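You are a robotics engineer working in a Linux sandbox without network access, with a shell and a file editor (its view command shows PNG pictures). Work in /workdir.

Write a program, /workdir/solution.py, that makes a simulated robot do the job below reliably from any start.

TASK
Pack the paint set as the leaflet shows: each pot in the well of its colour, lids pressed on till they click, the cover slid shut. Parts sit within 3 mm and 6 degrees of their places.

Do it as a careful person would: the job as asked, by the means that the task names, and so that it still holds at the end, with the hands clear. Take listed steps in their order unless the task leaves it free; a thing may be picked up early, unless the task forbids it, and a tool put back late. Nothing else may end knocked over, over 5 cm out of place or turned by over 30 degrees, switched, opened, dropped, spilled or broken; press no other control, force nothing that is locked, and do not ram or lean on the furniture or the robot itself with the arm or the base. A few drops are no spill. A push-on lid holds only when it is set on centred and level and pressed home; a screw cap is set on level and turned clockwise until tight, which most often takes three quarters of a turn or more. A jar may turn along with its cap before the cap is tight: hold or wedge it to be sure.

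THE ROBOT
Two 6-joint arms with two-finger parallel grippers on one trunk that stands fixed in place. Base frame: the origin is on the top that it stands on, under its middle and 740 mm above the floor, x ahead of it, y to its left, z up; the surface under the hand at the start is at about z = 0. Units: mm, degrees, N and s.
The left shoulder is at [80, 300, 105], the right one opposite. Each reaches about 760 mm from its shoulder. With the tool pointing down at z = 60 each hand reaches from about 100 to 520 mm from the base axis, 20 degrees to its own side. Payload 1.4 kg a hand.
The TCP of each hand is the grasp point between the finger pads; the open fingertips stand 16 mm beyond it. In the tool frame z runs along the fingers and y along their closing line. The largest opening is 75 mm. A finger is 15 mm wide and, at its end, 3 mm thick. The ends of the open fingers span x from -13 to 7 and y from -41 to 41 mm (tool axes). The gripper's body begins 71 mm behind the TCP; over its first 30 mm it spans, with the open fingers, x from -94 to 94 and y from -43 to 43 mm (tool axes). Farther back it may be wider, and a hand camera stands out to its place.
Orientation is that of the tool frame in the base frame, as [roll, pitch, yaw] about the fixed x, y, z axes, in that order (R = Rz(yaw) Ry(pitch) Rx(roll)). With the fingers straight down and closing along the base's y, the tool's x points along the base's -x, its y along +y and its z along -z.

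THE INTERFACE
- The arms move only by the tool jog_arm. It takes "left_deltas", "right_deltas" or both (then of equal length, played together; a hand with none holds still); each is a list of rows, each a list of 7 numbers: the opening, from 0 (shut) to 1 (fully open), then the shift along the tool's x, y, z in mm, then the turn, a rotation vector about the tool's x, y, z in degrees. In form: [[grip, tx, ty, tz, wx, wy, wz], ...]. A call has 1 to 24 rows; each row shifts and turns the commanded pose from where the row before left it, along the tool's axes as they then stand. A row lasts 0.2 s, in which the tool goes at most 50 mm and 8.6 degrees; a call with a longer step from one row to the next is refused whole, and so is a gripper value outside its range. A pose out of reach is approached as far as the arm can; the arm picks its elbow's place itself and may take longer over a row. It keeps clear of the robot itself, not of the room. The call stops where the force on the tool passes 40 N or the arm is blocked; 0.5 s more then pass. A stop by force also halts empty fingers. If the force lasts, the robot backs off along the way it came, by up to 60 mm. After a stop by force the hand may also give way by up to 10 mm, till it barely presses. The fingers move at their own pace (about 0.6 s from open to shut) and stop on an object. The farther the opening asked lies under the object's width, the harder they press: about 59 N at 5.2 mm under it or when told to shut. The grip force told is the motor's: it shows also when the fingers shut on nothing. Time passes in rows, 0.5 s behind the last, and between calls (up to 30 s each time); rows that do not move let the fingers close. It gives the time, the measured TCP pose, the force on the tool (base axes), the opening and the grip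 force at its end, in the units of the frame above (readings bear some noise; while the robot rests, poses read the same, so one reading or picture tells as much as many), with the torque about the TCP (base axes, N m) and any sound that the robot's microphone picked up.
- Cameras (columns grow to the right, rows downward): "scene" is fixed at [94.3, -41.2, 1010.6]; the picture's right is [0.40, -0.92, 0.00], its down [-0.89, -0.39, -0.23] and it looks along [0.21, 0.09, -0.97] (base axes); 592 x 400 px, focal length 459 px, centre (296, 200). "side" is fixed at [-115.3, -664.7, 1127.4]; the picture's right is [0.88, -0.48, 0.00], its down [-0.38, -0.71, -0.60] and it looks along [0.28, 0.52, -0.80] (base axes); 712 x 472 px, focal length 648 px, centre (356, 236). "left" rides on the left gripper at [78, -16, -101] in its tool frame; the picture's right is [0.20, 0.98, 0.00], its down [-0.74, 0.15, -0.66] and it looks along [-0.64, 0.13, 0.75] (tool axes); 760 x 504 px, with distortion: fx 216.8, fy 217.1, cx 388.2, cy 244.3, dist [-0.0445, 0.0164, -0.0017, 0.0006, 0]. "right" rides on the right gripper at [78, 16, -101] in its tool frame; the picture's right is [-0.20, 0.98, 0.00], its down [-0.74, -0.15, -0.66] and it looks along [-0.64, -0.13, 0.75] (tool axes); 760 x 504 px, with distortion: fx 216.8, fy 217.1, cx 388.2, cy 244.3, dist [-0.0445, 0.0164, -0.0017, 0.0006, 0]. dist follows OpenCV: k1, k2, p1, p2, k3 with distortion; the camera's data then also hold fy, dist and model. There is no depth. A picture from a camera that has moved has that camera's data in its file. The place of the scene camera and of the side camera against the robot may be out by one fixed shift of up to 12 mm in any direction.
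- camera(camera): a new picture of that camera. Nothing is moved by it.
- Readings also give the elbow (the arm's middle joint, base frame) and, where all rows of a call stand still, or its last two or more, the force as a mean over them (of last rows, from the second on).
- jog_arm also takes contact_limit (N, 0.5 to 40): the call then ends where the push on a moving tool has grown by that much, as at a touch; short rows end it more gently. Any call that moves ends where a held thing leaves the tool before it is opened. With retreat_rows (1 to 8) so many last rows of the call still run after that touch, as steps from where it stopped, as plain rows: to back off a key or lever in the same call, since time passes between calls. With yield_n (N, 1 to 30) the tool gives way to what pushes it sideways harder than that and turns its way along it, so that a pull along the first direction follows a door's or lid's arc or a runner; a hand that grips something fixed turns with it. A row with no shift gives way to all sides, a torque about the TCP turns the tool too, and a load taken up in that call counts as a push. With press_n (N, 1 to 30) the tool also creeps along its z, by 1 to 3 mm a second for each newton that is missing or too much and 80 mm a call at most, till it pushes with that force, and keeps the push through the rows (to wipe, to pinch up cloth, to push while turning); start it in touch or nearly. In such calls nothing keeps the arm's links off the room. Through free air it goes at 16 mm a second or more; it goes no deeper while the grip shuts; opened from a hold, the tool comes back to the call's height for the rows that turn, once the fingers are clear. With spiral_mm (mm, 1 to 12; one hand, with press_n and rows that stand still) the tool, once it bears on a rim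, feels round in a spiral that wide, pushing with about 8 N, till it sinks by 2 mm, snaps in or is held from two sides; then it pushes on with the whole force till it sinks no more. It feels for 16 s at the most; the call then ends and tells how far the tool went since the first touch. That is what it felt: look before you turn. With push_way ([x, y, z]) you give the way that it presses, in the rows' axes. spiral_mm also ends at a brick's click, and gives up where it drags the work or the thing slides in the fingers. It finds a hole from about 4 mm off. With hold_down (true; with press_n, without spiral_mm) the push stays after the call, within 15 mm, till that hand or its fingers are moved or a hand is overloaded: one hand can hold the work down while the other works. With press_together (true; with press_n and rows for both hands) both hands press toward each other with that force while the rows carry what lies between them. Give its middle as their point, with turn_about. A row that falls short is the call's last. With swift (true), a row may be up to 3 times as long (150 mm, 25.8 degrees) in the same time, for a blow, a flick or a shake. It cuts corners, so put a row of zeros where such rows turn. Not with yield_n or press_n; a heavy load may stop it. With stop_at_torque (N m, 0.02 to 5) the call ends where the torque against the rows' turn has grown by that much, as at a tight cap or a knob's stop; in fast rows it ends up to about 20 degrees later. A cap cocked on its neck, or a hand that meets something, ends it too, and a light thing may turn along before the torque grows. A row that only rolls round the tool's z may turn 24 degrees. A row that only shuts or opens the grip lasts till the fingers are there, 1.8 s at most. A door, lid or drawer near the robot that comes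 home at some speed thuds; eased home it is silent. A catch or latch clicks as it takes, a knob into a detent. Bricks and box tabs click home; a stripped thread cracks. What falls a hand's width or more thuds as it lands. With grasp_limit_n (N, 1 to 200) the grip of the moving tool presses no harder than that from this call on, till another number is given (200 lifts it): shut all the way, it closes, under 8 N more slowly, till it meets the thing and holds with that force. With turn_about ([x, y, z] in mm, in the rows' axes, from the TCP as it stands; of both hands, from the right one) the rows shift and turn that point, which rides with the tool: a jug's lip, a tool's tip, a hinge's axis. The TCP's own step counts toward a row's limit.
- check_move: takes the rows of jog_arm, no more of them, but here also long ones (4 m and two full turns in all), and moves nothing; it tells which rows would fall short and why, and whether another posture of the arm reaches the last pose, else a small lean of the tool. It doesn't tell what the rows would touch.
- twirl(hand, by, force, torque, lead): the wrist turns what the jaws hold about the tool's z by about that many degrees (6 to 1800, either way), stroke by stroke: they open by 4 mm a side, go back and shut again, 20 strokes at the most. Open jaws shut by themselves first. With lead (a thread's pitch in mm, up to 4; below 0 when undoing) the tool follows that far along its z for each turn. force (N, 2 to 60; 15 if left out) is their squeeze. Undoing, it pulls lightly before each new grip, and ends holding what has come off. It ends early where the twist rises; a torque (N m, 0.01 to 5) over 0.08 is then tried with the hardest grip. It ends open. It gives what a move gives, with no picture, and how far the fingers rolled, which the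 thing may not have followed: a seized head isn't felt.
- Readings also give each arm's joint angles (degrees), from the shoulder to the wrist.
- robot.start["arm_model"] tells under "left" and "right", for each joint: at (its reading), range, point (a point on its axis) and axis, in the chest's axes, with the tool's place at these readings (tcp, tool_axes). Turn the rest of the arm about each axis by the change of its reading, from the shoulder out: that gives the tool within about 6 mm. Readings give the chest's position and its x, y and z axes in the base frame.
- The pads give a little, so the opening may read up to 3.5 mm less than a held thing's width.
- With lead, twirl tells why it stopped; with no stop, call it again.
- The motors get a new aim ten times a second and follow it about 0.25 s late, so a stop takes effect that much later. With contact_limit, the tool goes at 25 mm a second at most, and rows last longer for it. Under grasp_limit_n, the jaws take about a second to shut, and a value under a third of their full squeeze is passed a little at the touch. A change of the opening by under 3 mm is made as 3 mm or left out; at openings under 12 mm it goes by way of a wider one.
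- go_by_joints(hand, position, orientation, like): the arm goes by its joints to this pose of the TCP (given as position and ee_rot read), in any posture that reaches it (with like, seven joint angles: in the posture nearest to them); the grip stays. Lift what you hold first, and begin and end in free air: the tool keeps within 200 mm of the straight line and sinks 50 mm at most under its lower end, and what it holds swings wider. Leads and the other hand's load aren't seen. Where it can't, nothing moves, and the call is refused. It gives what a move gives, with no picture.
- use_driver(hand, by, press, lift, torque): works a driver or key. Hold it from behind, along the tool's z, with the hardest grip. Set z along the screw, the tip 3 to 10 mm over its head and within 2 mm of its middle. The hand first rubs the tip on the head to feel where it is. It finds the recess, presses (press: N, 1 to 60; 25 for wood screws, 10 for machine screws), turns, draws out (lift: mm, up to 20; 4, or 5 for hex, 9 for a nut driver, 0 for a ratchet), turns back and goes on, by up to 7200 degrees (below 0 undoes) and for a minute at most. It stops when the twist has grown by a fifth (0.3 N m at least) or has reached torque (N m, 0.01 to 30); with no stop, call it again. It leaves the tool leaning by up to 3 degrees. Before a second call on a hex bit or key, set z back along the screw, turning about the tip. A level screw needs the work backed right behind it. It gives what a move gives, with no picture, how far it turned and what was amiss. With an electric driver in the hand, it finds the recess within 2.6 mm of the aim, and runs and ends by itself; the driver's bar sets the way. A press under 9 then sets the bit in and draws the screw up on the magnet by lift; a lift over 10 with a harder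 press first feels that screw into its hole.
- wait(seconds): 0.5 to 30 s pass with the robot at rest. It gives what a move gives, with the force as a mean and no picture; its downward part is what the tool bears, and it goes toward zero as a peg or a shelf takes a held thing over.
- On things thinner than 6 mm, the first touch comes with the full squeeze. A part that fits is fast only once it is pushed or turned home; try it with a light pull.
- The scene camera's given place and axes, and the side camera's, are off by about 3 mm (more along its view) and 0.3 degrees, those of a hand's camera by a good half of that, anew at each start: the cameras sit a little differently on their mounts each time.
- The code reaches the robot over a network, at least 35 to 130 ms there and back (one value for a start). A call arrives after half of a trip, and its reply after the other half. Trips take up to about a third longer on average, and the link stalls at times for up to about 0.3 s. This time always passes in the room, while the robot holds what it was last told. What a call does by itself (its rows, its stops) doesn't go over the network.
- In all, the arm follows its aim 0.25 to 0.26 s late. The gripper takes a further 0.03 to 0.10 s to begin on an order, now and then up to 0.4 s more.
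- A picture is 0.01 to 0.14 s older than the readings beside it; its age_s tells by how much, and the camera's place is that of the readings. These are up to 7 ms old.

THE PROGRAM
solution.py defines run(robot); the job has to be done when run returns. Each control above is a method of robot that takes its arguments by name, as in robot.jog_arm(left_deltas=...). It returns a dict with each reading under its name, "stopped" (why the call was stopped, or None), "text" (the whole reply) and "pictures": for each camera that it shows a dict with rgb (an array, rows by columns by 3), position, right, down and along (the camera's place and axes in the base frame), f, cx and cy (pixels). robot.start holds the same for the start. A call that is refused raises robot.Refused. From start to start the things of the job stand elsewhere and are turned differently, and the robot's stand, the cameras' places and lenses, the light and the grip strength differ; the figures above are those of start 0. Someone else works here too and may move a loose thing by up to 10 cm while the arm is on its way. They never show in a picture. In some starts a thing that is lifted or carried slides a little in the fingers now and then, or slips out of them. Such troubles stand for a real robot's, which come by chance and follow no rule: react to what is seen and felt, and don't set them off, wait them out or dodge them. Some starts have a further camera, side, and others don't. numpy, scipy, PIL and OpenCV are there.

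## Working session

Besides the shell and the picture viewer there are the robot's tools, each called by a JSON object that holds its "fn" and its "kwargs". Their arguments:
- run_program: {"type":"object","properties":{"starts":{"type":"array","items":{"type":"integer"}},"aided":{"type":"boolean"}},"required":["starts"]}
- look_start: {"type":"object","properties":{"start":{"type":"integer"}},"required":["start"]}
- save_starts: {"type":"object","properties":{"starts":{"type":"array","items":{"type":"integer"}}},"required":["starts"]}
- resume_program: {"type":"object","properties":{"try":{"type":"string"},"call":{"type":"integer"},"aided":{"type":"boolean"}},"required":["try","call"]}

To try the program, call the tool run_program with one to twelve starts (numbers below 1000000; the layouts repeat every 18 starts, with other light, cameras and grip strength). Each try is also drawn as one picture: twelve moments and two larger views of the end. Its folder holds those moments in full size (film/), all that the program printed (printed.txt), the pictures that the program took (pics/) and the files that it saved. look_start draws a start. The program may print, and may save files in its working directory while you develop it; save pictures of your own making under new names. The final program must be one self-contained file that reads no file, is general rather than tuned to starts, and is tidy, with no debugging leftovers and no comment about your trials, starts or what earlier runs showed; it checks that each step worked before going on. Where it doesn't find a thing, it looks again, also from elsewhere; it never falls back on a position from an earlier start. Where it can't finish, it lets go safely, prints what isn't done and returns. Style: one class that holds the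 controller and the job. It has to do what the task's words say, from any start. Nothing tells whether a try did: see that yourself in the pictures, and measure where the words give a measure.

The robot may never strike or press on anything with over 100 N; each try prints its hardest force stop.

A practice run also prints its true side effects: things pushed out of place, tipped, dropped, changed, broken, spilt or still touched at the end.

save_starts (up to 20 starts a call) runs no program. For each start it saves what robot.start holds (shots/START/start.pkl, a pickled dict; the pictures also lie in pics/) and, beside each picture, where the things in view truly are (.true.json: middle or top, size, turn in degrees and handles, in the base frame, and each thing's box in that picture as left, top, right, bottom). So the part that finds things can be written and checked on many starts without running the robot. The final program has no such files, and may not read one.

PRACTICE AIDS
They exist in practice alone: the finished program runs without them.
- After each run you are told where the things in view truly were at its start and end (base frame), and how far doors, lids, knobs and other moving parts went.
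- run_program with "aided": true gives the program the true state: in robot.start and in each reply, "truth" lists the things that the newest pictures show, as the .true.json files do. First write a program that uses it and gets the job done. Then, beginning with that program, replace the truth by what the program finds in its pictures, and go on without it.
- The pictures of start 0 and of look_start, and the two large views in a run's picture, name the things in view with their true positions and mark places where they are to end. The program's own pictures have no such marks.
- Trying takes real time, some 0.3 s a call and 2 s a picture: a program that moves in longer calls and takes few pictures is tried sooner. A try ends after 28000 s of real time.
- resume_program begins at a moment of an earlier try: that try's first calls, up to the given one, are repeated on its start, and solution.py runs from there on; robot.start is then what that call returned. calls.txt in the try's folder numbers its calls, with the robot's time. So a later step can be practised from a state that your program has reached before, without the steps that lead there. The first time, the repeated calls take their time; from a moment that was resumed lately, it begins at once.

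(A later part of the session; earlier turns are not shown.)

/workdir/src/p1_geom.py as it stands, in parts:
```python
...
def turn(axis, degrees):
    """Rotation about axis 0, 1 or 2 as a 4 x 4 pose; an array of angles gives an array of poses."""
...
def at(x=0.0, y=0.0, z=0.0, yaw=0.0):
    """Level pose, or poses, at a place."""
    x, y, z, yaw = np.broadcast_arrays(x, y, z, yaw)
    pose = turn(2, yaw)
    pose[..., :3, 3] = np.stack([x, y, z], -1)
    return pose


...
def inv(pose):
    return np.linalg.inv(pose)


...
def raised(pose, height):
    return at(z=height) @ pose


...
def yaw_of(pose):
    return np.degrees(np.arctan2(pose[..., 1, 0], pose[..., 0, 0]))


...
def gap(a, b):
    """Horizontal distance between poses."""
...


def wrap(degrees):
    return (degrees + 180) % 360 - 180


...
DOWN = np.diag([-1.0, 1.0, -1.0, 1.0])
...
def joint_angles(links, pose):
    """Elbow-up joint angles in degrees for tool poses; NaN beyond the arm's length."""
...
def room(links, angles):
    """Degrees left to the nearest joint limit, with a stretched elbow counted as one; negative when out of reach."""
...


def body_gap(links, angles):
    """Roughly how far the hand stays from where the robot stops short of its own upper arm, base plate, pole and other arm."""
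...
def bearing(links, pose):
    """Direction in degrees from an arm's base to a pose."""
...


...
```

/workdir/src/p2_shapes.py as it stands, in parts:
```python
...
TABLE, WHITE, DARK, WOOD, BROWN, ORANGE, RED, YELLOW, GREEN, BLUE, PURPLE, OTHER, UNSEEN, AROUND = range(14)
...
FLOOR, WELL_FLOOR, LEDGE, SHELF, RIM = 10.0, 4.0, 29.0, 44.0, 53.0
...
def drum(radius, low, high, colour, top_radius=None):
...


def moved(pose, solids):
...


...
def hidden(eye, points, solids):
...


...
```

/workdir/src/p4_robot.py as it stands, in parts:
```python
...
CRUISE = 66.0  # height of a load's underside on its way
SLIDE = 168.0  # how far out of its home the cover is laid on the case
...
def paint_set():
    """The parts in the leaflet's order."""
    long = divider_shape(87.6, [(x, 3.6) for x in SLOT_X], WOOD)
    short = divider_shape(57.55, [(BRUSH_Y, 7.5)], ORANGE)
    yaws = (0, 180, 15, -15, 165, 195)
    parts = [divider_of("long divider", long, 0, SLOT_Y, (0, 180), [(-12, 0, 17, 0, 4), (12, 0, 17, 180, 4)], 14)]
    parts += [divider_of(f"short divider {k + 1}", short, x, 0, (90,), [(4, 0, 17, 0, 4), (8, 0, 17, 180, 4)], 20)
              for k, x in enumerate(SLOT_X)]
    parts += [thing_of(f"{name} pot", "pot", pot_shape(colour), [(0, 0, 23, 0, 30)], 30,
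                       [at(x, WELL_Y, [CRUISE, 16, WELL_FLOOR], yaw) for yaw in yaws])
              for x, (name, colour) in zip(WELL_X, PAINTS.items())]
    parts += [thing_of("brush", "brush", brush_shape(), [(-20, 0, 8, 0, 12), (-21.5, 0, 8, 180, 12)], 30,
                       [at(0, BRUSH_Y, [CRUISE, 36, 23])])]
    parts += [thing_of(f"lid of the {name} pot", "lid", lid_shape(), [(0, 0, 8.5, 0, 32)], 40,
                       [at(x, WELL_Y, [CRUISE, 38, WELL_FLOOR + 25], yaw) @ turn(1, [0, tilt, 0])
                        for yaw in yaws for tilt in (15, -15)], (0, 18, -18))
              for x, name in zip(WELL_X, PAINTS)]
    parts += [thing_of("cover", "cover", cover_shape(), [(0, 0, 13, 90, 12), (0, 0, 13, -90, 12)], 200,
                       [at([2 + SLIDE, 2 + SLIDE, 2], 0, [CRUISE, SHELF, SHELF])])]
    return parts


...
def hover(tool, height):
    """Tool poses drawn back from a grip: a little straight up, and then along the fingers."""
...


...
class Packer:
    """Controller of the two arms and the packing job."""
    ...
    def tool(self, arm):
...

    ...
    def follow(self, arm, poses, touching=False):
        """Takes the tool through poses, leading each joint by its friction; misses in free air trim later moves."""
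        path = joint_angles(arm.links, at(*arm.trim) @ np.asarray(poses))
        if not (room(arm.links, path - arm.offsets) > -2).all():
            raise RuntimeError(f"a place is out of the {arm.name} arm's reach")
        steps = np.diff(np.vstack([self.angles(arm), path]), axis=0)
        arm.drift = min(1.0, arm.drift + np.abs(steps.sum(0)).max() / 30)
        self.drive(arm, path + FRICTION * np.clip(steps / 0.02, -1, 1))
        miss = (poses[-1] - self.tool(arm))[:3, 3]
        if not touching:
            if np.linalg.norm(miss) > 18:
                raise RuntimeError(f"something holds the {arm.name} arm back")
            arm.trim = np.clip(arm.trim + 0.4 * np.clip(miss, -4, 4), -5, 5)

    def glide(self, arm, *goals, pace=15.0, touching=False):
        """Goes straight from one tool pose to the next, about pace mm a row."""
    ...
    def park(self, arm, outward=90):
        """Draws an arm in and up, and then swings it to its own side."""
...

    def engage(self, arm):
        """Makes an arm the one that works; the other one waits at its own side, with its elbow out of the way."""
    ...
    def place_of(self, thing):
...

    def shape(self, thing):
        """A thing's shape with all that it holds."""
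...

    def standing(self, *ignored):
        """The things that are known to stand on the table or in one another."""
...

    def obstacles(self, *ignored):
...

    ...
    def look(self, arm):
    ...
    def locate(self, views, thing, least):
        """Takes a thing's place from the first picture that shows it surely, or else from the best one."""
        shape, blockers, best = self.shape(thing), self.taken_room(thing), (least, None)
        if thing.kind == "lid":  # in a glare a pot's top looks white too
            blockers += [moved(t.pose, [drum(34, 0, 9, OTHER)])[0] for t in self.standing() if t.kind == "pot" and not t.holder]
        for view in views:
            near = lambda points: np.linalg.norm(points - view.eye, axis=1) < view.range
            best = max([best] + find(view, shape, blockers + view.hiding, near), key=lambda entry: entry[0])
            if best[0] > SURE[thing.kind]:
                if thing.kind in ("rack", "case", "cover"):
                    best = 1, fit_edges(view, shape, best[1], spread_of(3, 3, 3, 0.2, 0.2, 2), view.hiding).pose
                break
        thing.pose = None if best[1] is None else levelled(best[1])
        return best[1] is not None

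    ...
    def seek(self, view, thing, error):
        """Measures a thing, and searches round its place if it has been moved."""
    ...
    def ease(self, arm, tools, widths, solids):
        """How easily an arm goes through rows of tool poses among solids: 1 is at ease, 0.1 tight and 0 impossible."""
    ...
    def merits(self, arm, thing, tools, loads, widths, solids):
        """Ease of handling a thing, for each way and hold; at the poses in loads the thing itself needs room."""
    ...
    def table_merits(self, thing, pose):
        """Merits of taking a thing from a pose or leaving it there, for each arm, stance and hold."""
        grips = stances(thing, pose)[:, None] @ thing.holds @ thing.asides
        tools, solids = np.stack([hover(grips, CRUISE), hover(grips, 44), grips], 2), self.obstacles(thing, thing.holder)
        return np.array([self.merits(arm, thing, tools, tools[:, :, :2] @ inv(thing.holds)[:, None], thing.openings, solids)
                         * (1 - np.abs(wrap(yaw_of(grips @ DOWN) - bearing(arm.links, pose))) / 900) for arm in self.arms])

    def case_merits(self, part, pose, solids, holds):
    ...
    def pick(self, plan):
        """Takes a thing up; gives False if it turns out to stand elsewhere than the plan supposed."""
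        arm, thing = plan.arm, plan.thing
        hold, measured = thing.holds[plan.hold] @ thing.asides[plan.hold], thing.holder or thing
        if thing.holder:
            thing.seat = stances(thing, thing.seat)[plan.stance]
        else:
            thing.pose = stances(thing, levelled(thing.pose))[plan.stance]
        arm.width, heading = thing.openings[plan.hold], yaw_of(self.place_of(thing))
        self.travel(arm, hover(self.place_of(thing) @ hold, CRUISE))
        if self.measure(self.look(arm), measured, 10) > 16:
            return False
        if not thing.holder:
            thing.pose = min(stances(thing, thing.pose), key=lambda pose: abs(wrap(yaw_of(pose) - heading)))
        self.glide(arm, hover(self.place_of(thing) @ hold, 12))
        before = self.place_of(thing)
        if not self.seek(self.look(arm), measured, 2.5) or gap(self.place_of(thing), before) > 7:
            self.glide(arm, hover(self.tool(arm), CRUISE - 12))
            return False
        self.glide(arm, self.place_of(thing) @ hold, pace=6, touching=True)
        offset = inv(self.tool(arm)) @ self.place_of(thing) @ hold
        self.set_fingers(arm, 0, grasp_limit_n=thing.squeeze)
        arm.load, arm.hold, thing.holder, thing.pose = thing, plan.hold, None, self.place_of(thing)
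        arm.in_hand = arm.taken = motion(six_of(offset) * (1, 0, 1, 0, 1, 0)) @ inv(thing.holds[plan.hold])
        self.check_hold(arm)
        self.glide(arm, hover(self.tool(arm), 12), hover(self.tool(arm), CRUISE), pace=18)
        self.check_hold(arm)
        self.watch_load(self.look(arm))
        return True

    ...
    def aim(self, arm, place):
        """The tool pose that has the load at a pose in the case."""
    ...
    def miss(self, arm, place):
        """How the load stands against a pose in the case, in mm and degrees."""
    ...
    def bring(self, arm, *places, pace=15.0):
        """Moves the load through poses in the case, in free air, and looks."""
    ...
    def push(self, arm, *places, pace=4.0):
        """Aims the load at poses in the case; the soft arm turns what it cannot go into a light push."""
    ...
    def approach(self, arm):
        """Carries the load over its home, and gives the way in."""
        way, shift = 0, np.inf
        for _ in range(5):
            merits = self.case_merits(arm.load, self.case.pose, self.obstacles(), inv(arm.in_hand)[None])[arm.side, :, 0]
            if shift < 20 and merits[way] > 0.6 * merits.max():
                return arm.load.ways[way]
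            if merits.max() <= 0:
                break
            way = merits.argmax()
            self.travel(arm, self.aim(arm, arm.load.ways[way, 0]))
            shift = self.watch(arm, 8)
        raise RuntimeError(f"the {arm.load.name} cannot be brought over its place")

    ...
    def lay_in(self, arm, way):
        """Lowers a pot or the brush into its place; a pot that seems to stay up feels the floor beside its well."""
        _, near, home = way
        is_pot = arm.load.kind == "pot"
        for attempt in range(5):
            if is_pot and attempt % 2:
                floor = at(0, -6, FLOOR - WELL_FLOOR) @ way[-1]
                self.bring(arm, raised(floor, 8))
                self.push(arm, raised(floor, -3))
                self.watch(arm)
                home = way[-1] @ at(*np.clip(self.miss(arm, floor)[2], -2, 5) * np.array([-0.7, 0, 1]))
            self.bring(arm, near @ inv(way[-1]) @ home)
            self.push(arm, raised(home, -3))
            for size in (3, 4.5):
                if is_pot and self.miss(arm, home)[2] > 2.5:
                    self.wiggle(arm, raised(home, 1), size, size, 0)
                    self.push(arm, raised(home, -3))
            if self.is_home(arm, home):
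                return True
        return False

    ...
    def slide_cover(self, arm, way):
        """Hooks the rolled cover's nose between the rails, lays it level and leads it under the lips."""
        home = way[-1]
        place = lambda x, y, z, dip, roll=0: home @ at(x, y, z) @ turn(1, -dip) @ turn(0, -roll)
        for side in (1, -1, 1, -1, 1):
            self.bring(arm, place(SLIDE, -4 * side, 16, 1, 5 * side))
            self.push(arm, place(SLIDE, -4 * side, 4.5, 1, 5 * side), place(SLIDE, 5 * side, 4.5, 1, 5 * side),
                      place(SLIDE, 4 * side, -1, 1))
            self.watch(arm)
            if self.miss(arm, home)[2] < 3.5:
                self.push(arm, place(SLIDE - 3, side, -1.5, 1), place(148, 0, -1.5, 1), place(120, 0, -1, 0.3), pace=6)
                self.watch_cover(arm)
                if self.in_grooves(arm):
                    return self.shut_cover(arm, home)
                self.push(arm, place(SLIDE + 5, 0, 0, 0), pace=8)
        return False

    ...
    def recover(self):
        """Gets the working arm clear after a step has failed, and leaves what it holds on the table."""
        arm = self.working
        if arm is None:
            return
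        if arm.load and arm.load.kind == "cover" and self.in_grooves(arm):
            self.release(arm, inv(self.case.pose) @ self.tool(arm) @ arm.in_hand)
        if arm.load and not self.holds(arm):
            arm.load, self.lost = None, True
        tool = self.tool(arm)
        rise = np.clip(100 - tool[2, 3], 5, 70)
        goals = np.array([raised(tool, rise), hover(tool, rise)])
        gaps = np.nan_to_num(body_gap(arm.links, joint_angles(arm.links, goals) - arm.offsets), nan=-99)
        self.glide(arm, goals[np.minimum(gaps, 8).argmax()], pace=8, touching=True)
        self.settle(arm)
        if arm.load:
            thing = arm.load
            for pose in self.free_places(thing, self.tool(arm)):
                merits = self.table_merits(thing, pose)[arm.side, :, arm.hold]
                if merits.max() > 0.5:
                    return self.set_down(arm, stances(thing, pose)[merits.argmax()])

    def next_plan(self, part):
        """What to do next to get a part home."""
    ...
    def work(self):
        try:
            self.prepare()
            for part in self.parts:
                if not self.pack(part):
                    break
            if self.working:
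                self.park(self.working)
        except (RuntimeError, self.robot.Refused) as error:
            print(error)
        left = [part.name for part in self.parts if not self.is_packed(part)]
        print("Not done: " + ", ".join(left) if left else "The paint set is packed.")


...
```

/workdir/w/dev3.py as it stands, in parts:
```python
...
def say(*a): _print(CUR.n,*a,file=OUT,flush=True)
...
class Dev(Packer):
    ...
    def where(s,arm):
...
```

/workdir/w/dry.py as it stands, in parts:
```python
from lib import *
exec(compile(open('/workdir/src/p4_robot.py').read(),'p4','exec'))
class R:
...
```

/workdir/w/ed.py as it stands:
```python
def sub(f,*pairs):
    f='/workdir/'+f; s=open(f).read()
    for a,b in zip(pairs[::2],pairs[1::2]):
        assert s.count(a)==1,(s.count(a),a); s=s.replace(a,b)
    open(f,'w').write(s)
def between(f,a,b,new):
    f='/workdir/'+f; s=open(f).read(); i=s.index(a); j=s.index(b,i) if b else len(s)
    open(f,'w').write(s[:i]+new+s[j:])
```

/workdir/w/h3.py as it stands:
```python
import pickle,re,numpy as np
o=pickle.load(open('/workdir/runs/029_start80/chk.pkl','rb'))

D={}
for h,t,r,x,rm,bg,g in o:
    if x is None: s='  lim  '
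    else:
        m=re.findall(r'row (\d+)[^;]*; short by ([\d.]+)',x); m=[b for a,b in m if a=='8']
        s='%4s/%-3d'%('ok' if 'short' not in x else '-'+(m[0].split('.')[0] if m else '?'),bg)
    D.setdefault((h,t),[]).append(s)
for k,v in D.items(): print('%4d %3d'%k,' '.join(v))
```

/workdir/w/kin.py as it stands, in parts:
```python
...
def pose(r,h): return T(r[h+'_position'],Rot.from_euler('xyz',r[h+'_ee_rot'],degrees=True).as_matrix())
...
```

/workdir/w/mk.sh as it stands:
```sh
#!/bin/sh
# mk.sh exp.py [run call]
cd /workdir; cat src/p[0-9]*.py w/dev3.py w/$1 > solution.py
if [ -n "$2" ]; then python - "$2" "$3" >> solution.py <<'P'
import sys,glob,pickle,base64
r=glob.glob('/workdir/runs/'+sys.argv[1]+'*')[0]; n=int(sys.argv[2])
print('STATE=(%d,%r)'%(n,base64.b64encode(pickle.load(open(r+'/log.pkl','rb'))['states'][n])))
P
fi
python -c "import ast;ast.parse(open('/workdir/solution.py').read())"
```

{"fn": "resume_program", "kwargs": {"try": "028_start80", "call": 369}}

```text
start 80: the program ran to its end; ended at 684 s after 186 calls; force stops 0; side effects: none; picture: runs/029_start80/film.png
truly, at the start (base frame, mm): paint case middle [286.0, -56.0, 26.0], turned -101.0 degrees; long divider middle [300.0, 212.0, 14.0], turned 0.0 degrees; short divider middle [300.0, 177.0, 14.0], turned 0.0 degrees; short divider middle [300.0, 142.0, 14.0], turned 0.0 degrees; short divider middle [300.0, 107.0, 14.0], turned 0.0 degrees; paint pot middle [102.0, -99.0, 16.0], turned -176.0 degrees; paint pot middle [412.0, -121.0, 16.0], turned 178.0 degrees; paint pot middle [417.0, 4.0, 16.0], turned -148.0 degrees; paint pot middle [195.0, -209.0, 16.0], turned 85.0 degrees; chunky brush middle [468.0, -132.0, 6.0], turned 95.0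 degrees; sliding cover middle [428.0, -420.0, 10.0], turned -74.0 degrees; pot lid middle [374.0, -207.0, 6.0], turned 65.0 degrees; pot lid middle [114.0, -205.0, 6.0], turned 104.0 degrees; pot lid middle [291.0, -296.0, 6.0], turned 172.0 degrees; pot lid middle [365.0, -267.0, 6.0], turned -111.0 degrees; roof plate middle [325.0, 405.0, 15.0], turned -90.0 degrees
truly, at the end (base frame, mm): paint case middle [285.0, -55.0, 26.0], turned -101.0 degrees; long divider middle [269.0, -52.0, 21.0], turned -101.0 degrees; short divider middle [293.0, -13.0, 21.0], turned -11.0 degrees; short divider middle [285.0, -55.0, 21.0], turned -11.0 degrees; short divider middle [277.0, -97.0, 21.0], turned -11.0 degrees; paint pot middle [318.0, 4.0, 20.0], turned 172.0 degrees; paint pot middle [310.0, -38.0, 20.0], turned -133.0 degrees; paint pot middle [301.0, -81.0, 20.0], turned -116.0 degrees; paint pot middle [293.0, -122.0, 20.0], turned 165.0 degrees; chunky brush middle [249.0, -47.0, 29.0], turned -101.0 degrees; sliding cover middle [428.0, -420.0, 10.0], turned -74.0 degrees; pot lid middle [310.0, -38.0, 35.0], turned 114.0 degrees; pot lid middle [34.0, -252.0, 6.0], turned 106.0 degrees; pot lid middle [301.0, -81.0, 35.0], turned -109.0 degrees; pot lid middle [318.0, 4.0, 35.0], turned -33.0 degrees; cap bead middle [187.0, 560.0, 9.0], turned -90.0 degrees
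375 real 37
```

```bash
cd /workdir/w; python h3.py
```

```text
 -15 -24   -?/-28   -?/-23   -?/-19   -?/-28   -?/-18  -44/-21
 -15 -32   -?/-30   -?/-19   -?/-14   -?/-28   -?/-17  -45/-19
 -15 -40   -?/-33   -?/-22   -?/-14   -?/-26   -?/-17  -47/-17
 -15 -48   -?/-38   -?/-38   -?/-38   -?/-27   -?/-16   -?/-15
 -15 -56   -?/-48   -?/-50   -?/-53   -?/-24   -?/-16   -?/-14
 -30 -24   -?/-28   -?/-17   -?/-14   -?/-28   -?/-25  -54/-22
 -30 -32   -?/-30   -?/-19   -?/-8    -?/-30   -?/-25  -56/-21
 -30 -40   -?/-33   -?/-22   -?/-7    -?/-32   -?/-36  -56/-20
 -30 -48   -?/-36   -?/-25   -?/-10   -?/-47   -?/-48  -56/-20
 -30 -56   -?/-40   -?/-28   -?/-20   -?/-67   -?/-40   -?/-19
 -45 -24   -?/-28   -?/-16  -57/-10   -?/-28   -?/-28  -63/-23
 -45 -32   -?/-30   -?/-19  -59/-6    -?/-30   -?/-30  -63/-22
 -45 -40   -?/-33   -?/-22  -59/-7    -?/-33   -?/-30  -63/-20
 -45 -48   -?/-36   -?/-25   -?/-10   -?/-36   -?/-34  -63/-19
 -45 -56   -?/-40   -?/-28   -?/-13   -?/-37   -?/-46   -?/-19
 -60 -24   -?/-28   -?/-16  -57/-12  -65/-28   -?/-28  -69/-26
 -60 -32   -?/-30   -?/-19  -57/-4   -65/-30   -?/-30  -69/-24
 -60 -40   -?/-33   -?/-22  -59/-7   -65/-33   -?/-33  -69/-23
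 -60 -48   -?/-36   -?/-25  -59/-10   -?/-36   -?/-35  -70/-21
 -60 -56   -?/-40   -?/-28   -?/-13   -?/-40   -?/-35  -69/-21
 -90 -24   -?/-32   -?/-37  -60/-39   -?/-28  -60/-28  -72/-28
 -90 -32   -?/-30   -?/-25  -59/-29   -?/-30  -63/-30  -73/-30
 -90 -40   -?/-33   -?/-22  -59/-19   -?/-33  -65/-33  -72/-33
 -90 -48   -?/-36   -?/-25  -59/-10   -?/-36  -65/-36  -73/-32
 -90 -56   -?/-40   -?/-28  -73/-13   -?/-40  -66/-37  -73/-31
  60 -24   -?/-42   -?/-39   -?/-34   -?/-28   -?/-18   -?/-26
  60 -32   -?/-40   -?/-37   -?/-32   -?/-26   -?/-16   -?/-24
  60 -40   -?/-33   -?/-32   -?/-29   -?/-21   -?/-12   -?/-23
  60 -48   -?/-25   -?/-25   -?/-24   -?/-14   -?/-6    -?/-21
  60 -56   -?/-17   -?/-18   -?/-18   -?/-7    -?/0     -?/-21
```

```bash
cd /workdir; python w/sm.py 028 'lid' | cut -c1-330 | grep -v "^  [0-9]* [a-z]* [LR][-0-9]*:\(o([^)]*)\)\{1,2\}\(P([^)]*)\)\{1,5\}SNAPP([^)]*)$"; sed -n '/^171 ==/,/^199 ==/p' runs/028_start76/dev.txt | cut -c1-200
```

```text
028_start72 
  276 yellow L18:o(3,1,20)P(3,1,10)P(0,-1,22)o(6,0,18)P(3,1,9)P(-1,1,23)o(5,-1,20)P(3,-1,9)P(0,1,23)o(5,0,18)P(3,1,9)P(1,1,24)o(4,-1,18)P(2,0,9)P(-1,-2,22)FAIL
  333 green R38:o(3,-1,19)P(1,-1,7)P(1,-1,23)o(4,1,19)P(1,-1,7)P(-1,1,20)o(4,1,19)P(-1,-1,2)P(0,1,0)P(0,1,0)SNAPP(0,1,-2)
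028_start73 
  261 green R18:o(6,-1,19)P(0,0,7)P(1,-2,22)o(4,-1,20)P(0,0,7)P(0,1,22)o(3,0,20)P(-2,0,2)P(0,0,1)P(-1,0,0)SNAPP(0,0,-1)
028_start74 
028_start75 
  293 yellow L30:o(3,1,20)P(1,1,8)P(0,0,23)o(5,-1,19)P(1,0,8)P(0,-1,20)o(4,0,18)P(1,0,8)P(0,1,23)o(5,-1,19)P(-1,1,3)P(-1,1,1)P(0,-1,1)SNAPP(7,2,0)
  324 green L30:
  329 green L30:
  334 green L30:FAIL
028_start76 
  325 red L38:o(1,-2,24)o(4,0,17)P(-1,-1,9)P(1,2,20)o(4,0,21)P(1,-2,8)P(0,0,22)o(4,-1,21)P(1,-2,9)P(1,0,20)o(4,-1,19)P(1,-1,9)P(1,0,23)o(4,0,19)P(1,-1,9)P(1,0,21)FAIL
  392 yellow L18:o(-2,2,14)o(-4,-1,17)P(1,0,5)P(0,-1,25)o(-4,1,19)P(1,0,1)P(1,0,0)P(1,-1,-1)P(1,-1,-2)SNAPP(1,0,-3)
028_start77 
  38 yellow L12:
  58 yellow L12:
  60 yellow L12:
  264 red L18:
028_start78 
  294 blue R6:FAIL
028_start79 
  303 blue R6:
028_start80 
  254 red R-16:
  256 red L-32:FAIL
  345 green R6:o(-4,3,19)o(-5,1,18)P(-1,0,6)P(1,-2,22)o(-5,1,18)P(2,-1,1)P(2,0,0)SNAPP(2,-1,-1)
  369 blue L-32:FAIL
  401 blue L-32:FAIL
  439 blue L-32:FAIL
  447 blue L-32:FAIL
  485 blue L-32:FAILFAILFAIL
028_start81 
028_start82 
028_start83 
171 == yellow pot left lean 30 hold 0 val 0.79 from [  39 -140    5  150] goal None case [ 394   24   -3 -154]
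173   spot yellow pot OK 85 0.96 [-2.6  0.8  5.6  0.2 -0.4 -0. ] z 5.6
175   spot yellow pot OK 84 0.76 [-0.1 -3.3  0.2 -0.6  0.2  0. ] z 5.8
179   load 63 0.83 [ 0.3  0.1  1.2  0.2 -0.4  0. ] slid 9 w 28.6
182   spot case OK 727 0.92 [ 15.  -10.8   1.9  -0.4   0.5   0.5] z -0.7
182   watch [ 13.1 -11.5  61.6  -0.8   1.3  -0.5] case 727 0.92 19.6 | load 61 0.9 [-0.2  0.   1.2  0.1  0.1  0. ] slid 0 w 28.6 trim [-0.9 -1.1  0.6]
184   spot case OK 649 0.93 [ 3.1  0.8  0.1  0.1 -0.1 -0.4] z -0.6
184   watch [ 8.1 -2.4 28.7 -1.2 -2.   0.6] case 649 0.93 3.5 | load 61 0.87 [-0.5 -0.1  1.5  0.1 -0.2  0. ] slid 6 w 28.6 trim [-2.5 -1.  -1. ]
185   push [ 8.5 -2.9 26.2 -1.6 -3.4 -0.1] F [-1.1, -0.1, 12.4]
186   wiggle (3, 3, 0) [ 9.6 -4.6 27.4 -2.1 -3.6  0.1] F [-0.9, 0.0, 8.5]
187   push [10.  -4.7 26.1 -2.4 -3.6  0.3] F [-3.4, 1.8, 10.8]
188   wiggle (4.5, 4.5, 0) [ 9.5 -6.2 27.5 -2.4 -3.6  0.2] F [2.7, -3.9, 11.0]
189   push [ 9.7 -6.3 26.3 -2.7 -3.7  0.3] F [-0.8, -0.9, 11.5]
190   watch [10.1 -6.4 28.4 -2.8 -4.2  0.2] case 648 0.9 0.6 | load 61 0.82 [-0.4 -0.1  1.3  0.1 -0.3  0. ] slid 4 w 28.6 trim [-2.5 -1.  -1. ]
191 >> yellow pot: something holds the left arm back
199 == yellow pot left lean 18 hold 0 val 0.66 from [483 123   0 -15] goal None case [ 373   25   -3 -154]
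```

```bash
cd /workdir; python w/sm.py 028 'cover' | cut -c1-330; grep -n "==\|>>\|spot\|locate lid" runs/028_start75/dev.txt | sed -n '/lid of the yellow pot [lr]/,/lid of the blue pot [lr]/p' | cut -c1-150 | head -40;  grep -n "==\|>>\|spot\|locate lid" runs/028_start78/dev.txt | sed -n '/== lid of the blue pot/,$p' | cut -c1-150 | head -40
```

```text
028_start72 
  389 cover R12:o(167,7,22)o(169,-3,15)P(169,-2,4)o(168,-2,4)o(167,2,15)P(168,-1,2)o(167,-1,3)P(127,0,3)o(130,0,3)P(137,1,0)P(53,-1,3)o(51,-1,1)P(-1,-1,3)o(0,1,0)FAILFAIL
028_start73 
  310 cover R12:o(167,0,26)o(169,-4,16)P(169,2,1)o(168,2,1)P(123,0,1)o(125,-1,0)P(130,0,2)P(51,1,1)o(50,0,1)P(-1,0,1)o(0,0,0)FAILFAIL
028_start74 
  366 cover R6:o(164,-6,20)o(169,-2,16)P(169,-2,4)o(168,-3,5)o(168,4,16)P(167,2,5)o(168,3,4)o(169,-4,16)P(168,1,2)o(167,1,2)P(121,0,1)o(122,0,1)P(128,1,0)P(52,0,2)o(50,0,1)P(0,-1,2)o(0,-1,0)FAILFAIL
028_start75 
  425 cover R12:o(166,0,21)o(169,-3,15)P(168,2,2)o(168,2,2)P(120,-1,1)o(120,-1,0)P(125,0,1)P(52,1,1)o(51,0,1)P(-1,0,1)o(0,1,0)FAILFAIL
028_start76 
  463 cover R18:
  465 cover R24:o(168,1,19)o(169,-3,17)P(167,1,1)o(167,2,2)P(120,1,1)o(120,0,1)P(126,1,0)P(51,0,1)o(50,0,1)P(1,0,1)o(0,2,-1)FAILFAILFAILFAILFAILFAILFAILFAILFAILFAIL
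028_start77 
  359 cover R18:o(172,0,19)o(168,-4,14)P(168,2,2)o(167,2,2)P(119,0,1)o(119,0,1)P(124,0,1)P(51,0,1)o(51,0,1)P(0,0,2)o(0,1,0)FAILFAIL
028_start78 
  361 cover R18:o(169,-4,22)o(166,-2,15)P(168,-2,4)o(167,-3,4)o(170,3,17)P(167,-3,2)o(167,-1,2)P(121,0,1)o(121,0,1)P(128,1,3)P(52,1,3)o(52,0,1)P(0,0,1)o(0,0,0)FAILFAIL
028_start79 
  323 cover R18:o(164,-5,19)o(168,-3,17)P(167,2,3)o(167,2,2)P(120,1,1)o(121,0,1)P(126,1,3)P(53,1,4)o(52,0,1)P(-1,1,4)o(0,-1,1)FAILFAIL
028_start80 
028_start81 
  346 cover R6:o(169,0,22)o(169,-2,16)P(168,-1,4)o(168,-2,3)P(126,-6,4)o(151,4,4)P(170,-3,3)o(167,5,17)P(168,-1,1)o(167,-1,1)P(122,0,1)o(124,-1,1)P(128,1,1)P(52,0,1)o(51,0,1)P(-1,-1,1)o(0,1,0)FAILFAIL
028_start82 
  316 cover R12:o(167,2,22)o(168,-3,15)P(167,2,2)o(167,1,2)P(119,0,1)o(120,0,0)P(125,2,1)P(51,1,0)o(51,0,1)P(-1,0,1)o(0,1,-1)FAILFAIL
028_start83 
  322 cover R6:o(168,-3,16)P(168,2,2)o(168,1,2)P(122,-1,2)o(123,0,1)P(130,0,0)P(52,0,2)o(52,0,1)P(0,0,1)o(0,1,-1)FAILFAIL
160:293 == lid of the yellow pot left lean 30 hold 0 val 0.81 from [ 253 -200    0    0] goal None case [359  25  -1 -60]
161:295   spot lid of the yellow pot OK 74 0.97 [-7.1 -4.9  0.8 -0.1 -0.2  0. ] z 0.8
162:297   spot lid of the yellow pot OK 73 1.0 [ 0.5 -1.  -0.   0.1 -0.1 -0. ] z 0.8
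181:324 == lid of the green pot left lean 30 hold 0 val 0.79 from [ 408 -122    0    0] goal None case [359  25  -1 -60]
182:326   spot lid of the green pot OK 57 0.68 [-4.8 -9.3 -0.6  0.2 -1.  -0. ] z -0.6
183:328   spot lid of the green pot FAIL 0 0.0 [-0.   0.   0.  -0.2  1.  -0. ] z -0.6
184:329 == lid of the green pot left lean 30 hold 0 val 0.80 from [ 398 -119   -1  -75] goal None case [359  25  -1 -60]
185:331   spot lid of the green pot OK 48 0.61 [-0.6  2.6 -0.2 -0.3 -0.1  0. ] z -0.2
186:333   spot lid of the green pot FAIL 13 0.62 [-0.6 -0.7 -0.4  0.3  0.1  0. ] z -0.6
187:334 == lid of the green pot left lean 30 hold 0 val 0.79 from [ 400 -118    0  -75] goal None case [359  25  -1 -60]
188:336   spot lid of the green pot FAIL 59 0.53 [ 3.7  0.4 -1.  -0.2  0.7 -0. ] z -1.0
189:336 >> lid of the green pot: the lid of the green pot is not where it was
206:378   locate lid of the green pot 21 0.62 [ 430 -198    0    0]
207:378   locate lid of the blue pot 21 0.62 [ 406 -121    0    0]
208:382 == lid of the green pot right lean 30 hold 0 val 0.73 from [ 430 -198    0    0] goal None case [368   9   0 -59]
209:385   spot lid of the green pot OK 73 0.97 [-4.9 -6.9 -2.1 -1.3 -0.   0. ] z -2.1
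210:387   spot lid of the green pot OK 73 0.96 [-1.  -1.8  0.3  0.6 -0.5 -0. ] z -1.8
212:393   spot case OK 1047 0.87 [-3.1  2.1 -1.9 -0.2 -0.2 -0.5] z -1.9
223:405 == lid of the blue pot right lean 38 hold 0 val 0.71 from [ 406 -121    0    0] goal None case [370  11  -2 -60]
184:294 == lid of the blue pot right lean 6 hold 0 val 0.98 from [ 297 -539    0    0] goal None case [ 294 -298    0  -91]
185:297   spot lid of the blue pot FAIL 73 0.14 [11.3  0.8  5.2  0.  -0.2  0. ] z 5.2
186:297 >> lid of the blue pot: the lid of the blue pot is not where it was
189:303   locate lid of the blue pot 1 0.89 None
190:305   locate lid of the blue pot 3 0.89 None
191:308   locate lid of the blue pot 4 0.89 None
192:310   locate lid of the blue pot 6 0.89 None
193:313   locate lid of the blue pot 7 0.89 None
194:315   locate lid of the blue pot 9 0.89 None
195:320   locate lid of the blue pot 10 0.89 None
196:322   locate lid of the blue pot 12 0.89 None
197:326   locate lid of the blue pot 13 0.89 None
198:328   locate lid of the blue pot 15 0.89 None
199:331   locate lid of the blue pot 16 0.89 None
200:333   locate lid of the blue pot 18 0.89 None
201:336   locate lid of the blue pot 19 0.89 None
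202:338   locate lid of the blue pot 21 0.89 None
203:338   locate lid of the blue pot 21 0.62 [ 141 -419    0    0]
204:342 == lid of the blue pot right lean 0 hold 0 val 0.46 from [ 141 -419    0    0] goal None case [ 294 -300    0  -91]
205:345   spot lid of the blue pot OK 73 0.88 [-1.6 -0.4  0.2 -0.5  0.7 -0. ] z 0.2
206:347   spot lid of the blue pot OK 73 0.86 [ 0.6  0.3  0.7  0.2 -0.6 -0. ] z 0.9
215:361 == cover right lean 18 hold 0 val 0.87 from [ 274 -679    0  167] goal None case [ 294 -300    0  -91]
216:363   spot cover OK 293 0.97 [ 4.4 -3.9  0.5  0.4 -0.6 -0.3] z 0.5
217:365   spot cover OK 278 0.95 [-0.6 -0.4 -0.4 -0.  -0.1  0. ] z 0.1
233:393 >> The paint set is packed.
234:393 >> real 1227
```

```bash
cd /workdir; grep "locate\|shift\|== lid" runs/028_start78/dev.txt | head -24 | cut -c1-150; grep "locate lid\|shift\|== lid" runs/024_start60/dev.txt | head -12 | cut -c1-150; sed -n '/^346 ==/,$p' runs/028_start81/dev.txt | cut -c1-170 | sed -n 5,14p
```

```text
7   locate rack 1 0.8 [308 -38   0   0]
7   locate case 1 0.8 [ 297 -303    0  -91]
7   locate cover 1 0.85 [ 276 -683    0  167]
7   locate red pot 1 0.72 [ 494 -269    0    0]
7   locate yellow pot 1 0.72 [ 157 -174    0    0]
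7   locate green pot 1 0.72 [ 417 -341    0    0]
7   locate blue pot 1 0.72 [ 486 -422    0    0]
7   locate brush 1 0.86 [ 256 -475    0   -3]
7   locate lid of the red pot 1 0.89 [ 429 -226    0    0]
7   locate lid of the yellow pot 1 0.89 [ 324 -550    0    0]
7   locate lid of the green pot 1 0.89 [ 575 -542    0    0]
7   locate lid of the blue pot 1 0.89 None
9   locate lid of the blue pot 3 0.89 None
12   locate lid of the blue pot 4 0.89 None
14   locate lid of the blue pot 6 0.89 [ 298 -543    0    0]
38   locate case 1 0.8 [ 297 -303    0  -91]
38 shift [-1.5  4.4]
237 == lid of the red pot right lean 12 hold 0 val 0.96 from [ 428 -221    0    0] goal None case [ 294 -300    0  -91]
255 == lid of the yellow pot right lean 6 hold 0 val 0.98 from [ 322 -546    0    0] goal None case [ 294 -299    0  -91]
274 == lid of the green pot right lean 38 hold 2 val 0.31 from [ 574 -538    0    0] goal None case [ 295 -299    1  -91]
294 == lid of the blue pot right lean 6 hold 0 val 0.98 from [ 297 -539    0    0] goal None case [ 294 -298    0  -91]
303   locate case 1 0.8 [ 294 -300    0  -91]
303   locate cover 1 0.85 [ 274 -679    0  167]
303   locate lid of the blue pot 1 0.89 None
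7   locate lid of the red pot 1 0.89 [ 417 -223    0    0]
7   locate lid of the yellow pot 1 0.89 [ 312 -544    0    0]
7   locate lid of the green pot 1 0.89 [ 561 -535    0    0]
7   locate lid of the blue pot 1 0.89 None
9   locate lid of the blue pot 3 0.89 None
12   locate lid of the blue pot 4 0.89 None
14   locate lid of the blue pot 6 0.89 None
17   locate lid of the blue pot 7 0.89 None
19   locate lid of the blue pot 9 0.89 None
22   locate lid of the blue pot 10 0.89 None
24   locate lid of the blue pot 12 0.89 None
27   locate lid of the blue pot 13 0.89 None
357   watch [169.2  -0.1  21.6  -1.   -0.1  -0. ] case 767 0.85 2.2 | load 245 0.89 [-0.  -0.3  0.7  0.1  0.3  0.1] slid 1 w 13.0 trim [ 2.4 -0.5 -0.2]
359   watch [168.5  -2.   15.8  -4.9  -0.9  -0.2] case 761 0.86 0.9 | load 245 0.96 [-0.  -0.3  0.7  0.1  0.3  0.1] slid 1 w 13.0 trim [ 2.  -0.1  0.1]
360   push [168.   -1.3   4.1  -1.   -0.4   0.1] F [6.6, -1.3, 5.8]
361   watch [167.8  -2.5   3.4  -1.4  -0.3   0.2] case 725 0.85 1.8 | load 240 0.89 [-0.  -0.3  0.7  0.1  0.3  0.1] slid 1 w 13.0 trim [ 2.  -0.1  0.1]
362   push [126.2  -5.9   3.5  -1.7  -1.    1.2] F [-2.8, -5.1, 0.7]
363   spot case OK 794 0.84 [-25.2   0.7   0.8  -0.2   0.4  -4.2] z -0.9
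363   watch cover [150.7   4.2   3.8  -1.9  -1.    5.6] True | load 241 0.87 [-0.4 -0.4  0.8 -0.3  0.8  0.3] slid 2 w 13.0
364   push [169.9  -3.5   2.9  -0.7   0.7   0.3] F [3.4, 2.1, 3.4]
366   watch [167.4   4.7  16.5   4.8  -0.8   0. ] case 683 0.83 1.3 | load 246 0.83 [-0.4 -0.4  0.7 -0.3  0.8  0.3] slid 2 w 13.0 trim [ 1.9  0.1 -0.4]
367   push [167.7  -1.5   0.8   0.3  -0.9   0.1] F [-2.9, -1.4, 0.0]
```

```bash
cd /workdir/w; cat > e5.py <<'E'
from ed import *
F='src/p4_robot.py'
sub(F,
"[at([2 + SLIDE, 2 + SLIDE, 2], 0, [CRUISE, SHELF, SHELF])])]","[at(2 + np.array([SLIDE, SLIDE, -12, -5, 0]), 0, [CRUISE, SHELF, SHELF + 3, SHELF + 35, SHELF])])]",
"""        if not (room(arm.links, path - arm.offsets) > -2).all():
            raise RuntimeError(f"a place is out of the {arm.name} arm's reach")
""","""        within = room(arm.links, path - arm.offsets) > -2
        if not within[len(path) // 3:].all():
            raise RuntimeError(f"a place is out of the {arm.name} arm's reach")
        path = path[within]
""",
"""        if thing.kind == "lid":  # in a glare a pot's top looks white too
            blockers += [moved(t.pose, [drum(34, 0, 9, OTHER)])[0] for t in self.standing() if t.kind == "pot" and not t.holder]
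""","""        if thing.kind == "lid":  # cameras disagree on where a lid is, and in a glare a pot's top looks white too
            blockers += [moved(t.pose, [drum(44, 0, 9, OTHER)])[0] for t in self.standing(thing) if not t.shape.period and not t.holder]
""",
"""        return np.array([self.merits(arm, thing, tools, tools[:, :, :2] @ inv(thing.holds)[:, None], thing.openings, solids)
                         * (1 - np.abs(wrap(yaw_of(grips @ DOWN) - bearing(arm.links, pose))) / 900) for arm in self.arms])
""","""        merits = np.array([self.merits(arm, thing, tools, tools[:, :, :2] @ inv(thing.holds)[:, None], thing.openings, solids)
                           * (1 - np.abs(wrap(yaw_of(grips @ DOWN) - bearing(arm.links, pose))) / 900) for arm in self.arms])
        eyes = np.array([hover(grips, 12) @ arm.lens for arm in self.arms])[merits > 0, :3, 3]
        merits[merits > 0] *= np.where(hidden(pose[:3, 3] + (0, 0, 7), eyes, solids), 0.2, 1)
        return merits
""",
"""        if not self.seek(self.look(arm), measured, 2.5) or gap(self.place_of(thing), before) > 7:
""","""        if not self.seek(self.look(arm), measured, 2.5):
            raise RuntimeError(f"the {thing.name} cannot be seen between the fingers")
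        if gap(self.place_of(thing), before) > 7:
""",
"if shift < 20 and merits[way] > 0.6 * merits.max():","if shift < 12 and merits[way] > 0.6 * merits.max():",
"""            self.bring(arm, near @ inv(way[-1]) @ home)
""","""            self.bring(arm, raised(home, 36), near @ inv(way[-1]) @ home)
            if self.miss(arm, home)[2] > 21:
                continue
""",
"self.bring(arm, raised(floor, 8))","self.bring(arm, raised(floor, 30), raised(floor, 8))",
"""            self.bring(arm, place(SLIDE, -4 * side, 16, 1, 5 * side))
            self.push(arm, place(SLIDE, -4 * side, 4.5, 1, 5 * side), place(SLIDE, 5 * side, 4.5, 1, 5 * side),
                      place(SLIDE, 4 * side, -1, 1))
""","""            self.bring(arm, place(SLIDE, -4 * side, 14, -1, 5 * side))
            self.push(arm, place(SLIDE, -4 * side, 4, -1, 5 * side), place(SLIDE, 5 * side, 4, -1, 5 * side),
                      place(SLIDE, 4 * side, -1, 0), place(SLIDE, 2 * side, -1, 1))
""",
"""        goals = np.array([raised(tool, rise), hover(tool, rise)])
        gaps = np.nan_to_num(body_gap(arm.links, joint_angles(arm.links, goals) - arm.offsets), nan=-99)
        self.glide(arm, goals[np.minimum(gaps, 8).argmax()], pace=8, touching=True)
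""","""        goals = np.array([raised(tool, rise), hover(tool, rise), at(*0.06 * (arm.links.base - tool[:2, 3]), rise) @ tool])
        angles = joint_angles(arm.links, goals) - arm.offsets
        margins = np.minimum(np.nan_to_num(body_gap(arm.links, angles)), 3 * room(arm.links, angles))
        self.glide(arm, goals[np.minimum(margins, 8).argmax()], pace=8, touching=True)
""",
"""            if self.working:
                self.park(self.working)
""","""            if self.working and self.tool(self.working)[2, 3] > 75:
                self.park(self.working)
""")
E
python e5.py; cat > exp19.py <<'E'
def main(s):
    part=next(p for p in s.parts if p.holder is not s.case)
    plan=s.next_plan(part); arm=plan.arm; s.engage(arm); assert s.pick(plan) or s.pick(s.next_plan(part))
    way=s.approach(arm); home=way[-1]; Dev.watch=Packer.watch; Dev.push=Packer.push
    M=lambda: s.miss(arm,home)[:3].round(1)
    for tilt in (15,-15,21,-21):
        place = lambda x, z, share: home @ at(x * np.sign(tilt), 0, z) @ turn(1, share * tilt)
        if s.ease(arm,s.aim(arm,place(4,5,1))[None,None],39,s.obstacles())[0]<=0: say('skip',tilt); continue
        for lift in (-1.5,0,1.5,3):
            s.bring(arm, place(4, 19, 1))
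            if abs(s.miss(arm, home)[1]) > 1.6: s.bring(arm, place(4, 17, 1))
            s.push(arm, place(4, 3, 1)); a=M(); t=a[2]
            s.push(arm, place(4, t + lift, 1), place(-5, t + lift - 1, 1)); b=M()
            s.push(arm, place(-3, t - 4, 0.6), place(0, t - 8, 0)); c=M()
            say('T',tilt,'lift',lift,'touch',a,'drag',b,'level',c,'OK' if c[2]<t-2.5 else 'no')
            s.push(arm, raised(home, 22), pace=8)
E
grep -n "mark lid" ../runs/028_start7[26]/dev.txt | head; sh mk.sh exp19.py 028_start72 276
```

```text
../runs/028_start72/dev.txt:149:258 # mark lid of the red pot
../runs/028_start72/dev.txt:160:276 # mark lid of the yellow pot
../runs/028_start72/dev.txt:193:333 # mark lid of the green pot
../runs/028_start72/dev.txt:212:365 # mark lid of the blue pot
../runs/028_start76/dev.txt:173:325 # mark lid of the red pot
../runs/028_start76/dev.txt:210:392 # mark lid of the yellow pot
../runs/028_start76/dev.txt:227:418 # mark lid of the green pot
../runs/028_start76/dev.txt:240:437 # mark lid of the blue pot
```

{"fn": "resume_program", "kwargs": {"try": "028_start72", "call": 276}}

```text
start 72: the program ran to its end; ended at 629 s after 106 calls; force stops 0; side effects: paints lid is still touched; picture: runs/030_start72/film.png
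truly, at the start (base frame, mm): paint case middle [318.0, 82.0, 26.0], turned -85.0 degrees; long divider middle [300.0, 312.0, 14.0], turned 0.0 degrees; short divider middle [300.0, 277.0, 14.0], turned 0.0 degrees; short divider middle [300.0, 242.0, 14.0], turned 0.0 degrees; short divider middle [300.0, 207.0, 14.0], turned 0.0 degrees; paint pot middle [446.0, -49.0, 16.0], turned 110.0 degrees; paint pot middle [462.0, 154.0, 16.0], turned 57.0 degrees; paint pot middle [353.0, -139.0, 16.0], turned 165.0 degrees; paint pot middle [113.0, 81.0, 16.0], turned 134.0 degrees; chunky brush middle [263.0, -71.0, 6.0], turned 15.0 degrees; sliding cover middle [267.0, -298.0, 10.0], turned -83.0 degrees; pot lid middle [448.0, 254.0, 6.0], turned 48.0 degrees; pot lid middle [59.0, -71.0, 6.0], turned -174.0 degrees; pot lid middle [225.0, -152.0, 6.0], turned 53.0 degrees; pot lid middle [128.0, 14.0, 6.0], turned 124.0 degrees; umbrella piece middle [363.0, -506.0, 141.0], turned -70.0 degrees
truly, at the end (base frame, mm): paint case middle [318.0, 78.0, 26.0], turned -84.0 degrees; long divider middle [302.0, 76.0, 21.0], turned -84.0 degrees; short divider middle [313.0, 120.0, 21.0], turned 6.0 degrees; short divider middle [318.0, 77.0, 21.0], turned 6.0 degrees; short divider middle [322.0, 35.0, 21.0], turned 6.0 degrees; paint pot middle [336.0, 101.0, 20.0], turned -1.0 degrees; paint pot middle [339.0, 58.0, 20.0], turned -129.0 degrees; paint pot middle [344.0, 15.0, 20.0], turned 140.0 degrees; chunky brush middle [281.0, 74.0, 29.0], turned -84.0 degrees; sliding cover middle [267.0, -298.0, 10.0], turned -83.0 degrees; pot lid middle [448.0, 254.0, 6.0], turned 48.0 degrees; pot lid middle [59.0, -71.0, 6.0], turned -174.0 degrees; pot lid middle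 [336.0, 102.0, 56.0], turned 45.0 degrees; pot lid middle [332.0, 144.0, 35.0], turned 115.0 degrees; umbrella piece middle [254.0, -591.0, 141.0], turned -81.0 degrees; large raindrop piece middle [247.0, -505.0, 141.0], turned -105.0 degrees
382 real 249
```

```bash
cd /workdir; grep " T \|skip\|>>\|!!" runs/030*/dev.txt | cut -c1-150; sh w/mk.sh exp19.py 028_start76 325
```

```text
291 T 15 lift -1.5 touch [3.8 0.9 6.1] drag [-2.4  1.8  5.6] level [-1.2  0.7  1.9] OK
297 T 15 lift 0 touch [4.1 1.3 6.5] drag [-2.1  1.8  6.1] level [-0.5  1.3  2. ] OK
303 T 15 lift 1.5 touch [3.9 0.4 6.7] drag [-2.2  2.   6.4] level [-0.5  1.2  1.9] OK
309 T 15 lift 3 touch [ 2.8 -0.1  7.2] drag [-4.1  1.   9.3] level [-0.9  0.9  2.4] OK
315 T -15 lift -1.5 touch [-3.  -0.3  4.7] drag [ 1.8 -1.3  3.5] level [ 2.  -0.2  1.6] OK
321 T -15 lift 0 touch [-2.5  0.   4.5] drag [ 2.5 -0.5  3.1] level [2.7 0.3 1.6] OK
327 T -15 lift 1.5 touch [-2.8 -0.3  4.6] drag [ 4.1 -0.7  5.2] level [2.5 0.  1.2] OK
333 T -15 lift 3 touch [-3.3 -0.1  4.2] drag [ 4.8 -0.6  5.5] level [2.5 0.4 0.8] OK
339 T 21 lift -1.5 touch [4.3 0.  4.5] drag [-0.8  1.6  5.2] level [-0.6  1.2  1.3] OK
345 T 21 lift 0 touch [3.9 0.5 4.7] drag [-0.7  1.7  5.3] level [0.  1.1 1.1] OK
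351 T 21 lift 1.5 touch [3.3 0.8 4.5] drag [-0.8  1.8  5.5] level [0.2 0.8 1.4] OK
357 T 21 lift 3 touch [3.8 0.1 4.8] drag [-2.   0.9  6.6] level [-0.8  1.3  1.1] OK
363 T -21 lift -1.5 touch [-2.8 -0.   4.7] drag [ 2.2 -0.2  4.8] level [2.9 0.4 2.4] no
369 T -21 lift 0 touch [-2.4  0.1  4.2] drag [ 1.6 -0.7  3.8] level [2.2 0.1 2. ] no
375 T -21 lift 1.5 touch [-3.1  0.1  4.3] drag [ 2.5 -0.2  4.7] level [2.8 0.3 1.9] no
381 T -21 lift 3 touch [-2.6 -1.2  6.6] drag [4.1 0.5 7.6] level [2.4 1.2 2.2] OK
382 >> real 249
```

{"fn": "resume_program", "kwargs": {"try": "028_start76", "call": 325}}

```text
start 76: the program ran to its end; ended at 657 s after 67 calls; force stops 0; side effects: paints lid is still touched; picture: runs/031_start76/film.png
truly, at the start (base frame, mm): paint case middle [391.0, 25.0, 26.0], turned -154.0 degrees; long divider middle [300.0, 312.0, 14.0], turned 0.0 degrees; short divider middle [300.0, 277.0, 14.0], turned 0.0 degrees; short divider middle [300.0, 242.0, 14.0], turned 0.0 degrees; short divider middle [300.0, 207.0, 14.0], turned 0.0 degrees; paint pot middle [430.0, -252.0, 16.0], turned -174.0 degrees; paint pot middle [54.0, -138.0, 16.0], turned -14.0 degrees; paint pot middle [122.0, -63.0, 16.0], turned 40.0 degrees; paint pot middle [453.0, -126.0, 16.0], turned -20.0 degrees; chunky brush middle [91.0, 177.0, 6.0], turned -168.0 degrees; sliding cover middle [306.0, -292.0, 10.0], turned 93.0 degrees; pot lid middle [70.0, 130.0, 6.0], turned 4.0 degrees; pot lid middle [379.0, -154.0, 6.0], turned 122.0 degrees; pot lid middle [214.0, -128.0, 6.0], turned -140.0 degrees; pot lid middle [212.0, -65.0, 6.0], turned -75.0 degrees; umbrella piece middle [363.0, -506.0, 141.0], turned -70.0 degrees
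truly, at the end (base frame, mm): paint case middle [390.0, 27.0, 26.0], turned -154.0 degrees; long divider middle [384.0, 41.0, 21.0], turned 26.0 degrees; short divider middle [429.0, 46.0, 21.0], turned -64.0 degrees; short divider middle [390.0, 27.0, 21.0], turned -64.0 degrees; short divider middle [352.0, 8.0, 21.0], turned -64.0 degrees; paint pot middle [458.0, 37.0, 20.0], turned -153.0 degrees; paint pot middle [418.0, 18.0, 20.0], turned 145.0 degrees; paint pot middle [380.0, -1.0, 20.0], turned -9.0 degrees; paint pot middle [341.0, -20.0, 20.0], turned -24.0 degrees; chunky brush middle [377.0, 61.0, 29.0], turned -154.0 degrees; sliding cover middle [306.0, -292.0, 10.0], turned 93.0 degrees; pot lid middle [70.0, 130.0, 6.0], turned 4.0 degrees; pot lid middle [379.0, -154.0, 6.0], turned 122.0 degrees; pot lid middle [214.0, -128.0, 6.0], turned -140.0 degrees; pot lid middle [459.0, 37.0, 54.0], turned 27.0 degrees; leaflet middle [624.0, 52.0, 133.0], turned -91.0 degrees
392 real 247
```

```bash
cd /workdir; grep " T \|skip\|>>\|!!" runs/031*/dev.txt | cut -c1-150
```

```text
349 T 15 lift -1.5 touch [ 3.5 -0.7  6.5] drag [-1.3 -1.8  7.8] level [ 0.3 -1.2  8.5] no
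355 T 15 lift 0 touch [ 4.  -0.2  6.2] drag [-1.7 -1.6  6.8] level [-0.5 -0.8  8.7] no
361 T 15 lift 1.5 touch [ 3.1 -0.3  5.9] drag [-2.3 -1.   6.8] level [-1.  -0.7  9. ] no
367 T 15 lift 3 touch [ 2.4 -1.2  5.9] drag [-3.2 -0.8  7.2] level [-2.6 -0.8  7.4] no
368 skip -15
373 T 21 lift -1.5 touch [ 3.6 -0.3  5.6] drag [-1.9 -1.5  5.8] level [-2.  -0.5  7.2] no
379 T 21 lift 0 touch [3.2 0.5 4.9] drag [-1.6 -1.9  5.6] level [-0.3 -0.3  8.4] no
385 T 21 lift 1.5 touch [ 3.6 -0.3  4.3] drag [-0.1 -1.   5.8] level [ 1.5 -0.6  8.3] no
391 T 21 lift 3 touch [3.6 0.1 3.9] drag [-1.5 -1.   4.7] level [-0.6 -0.5  7.5] no
392 skip -21
392 >> real 247
```

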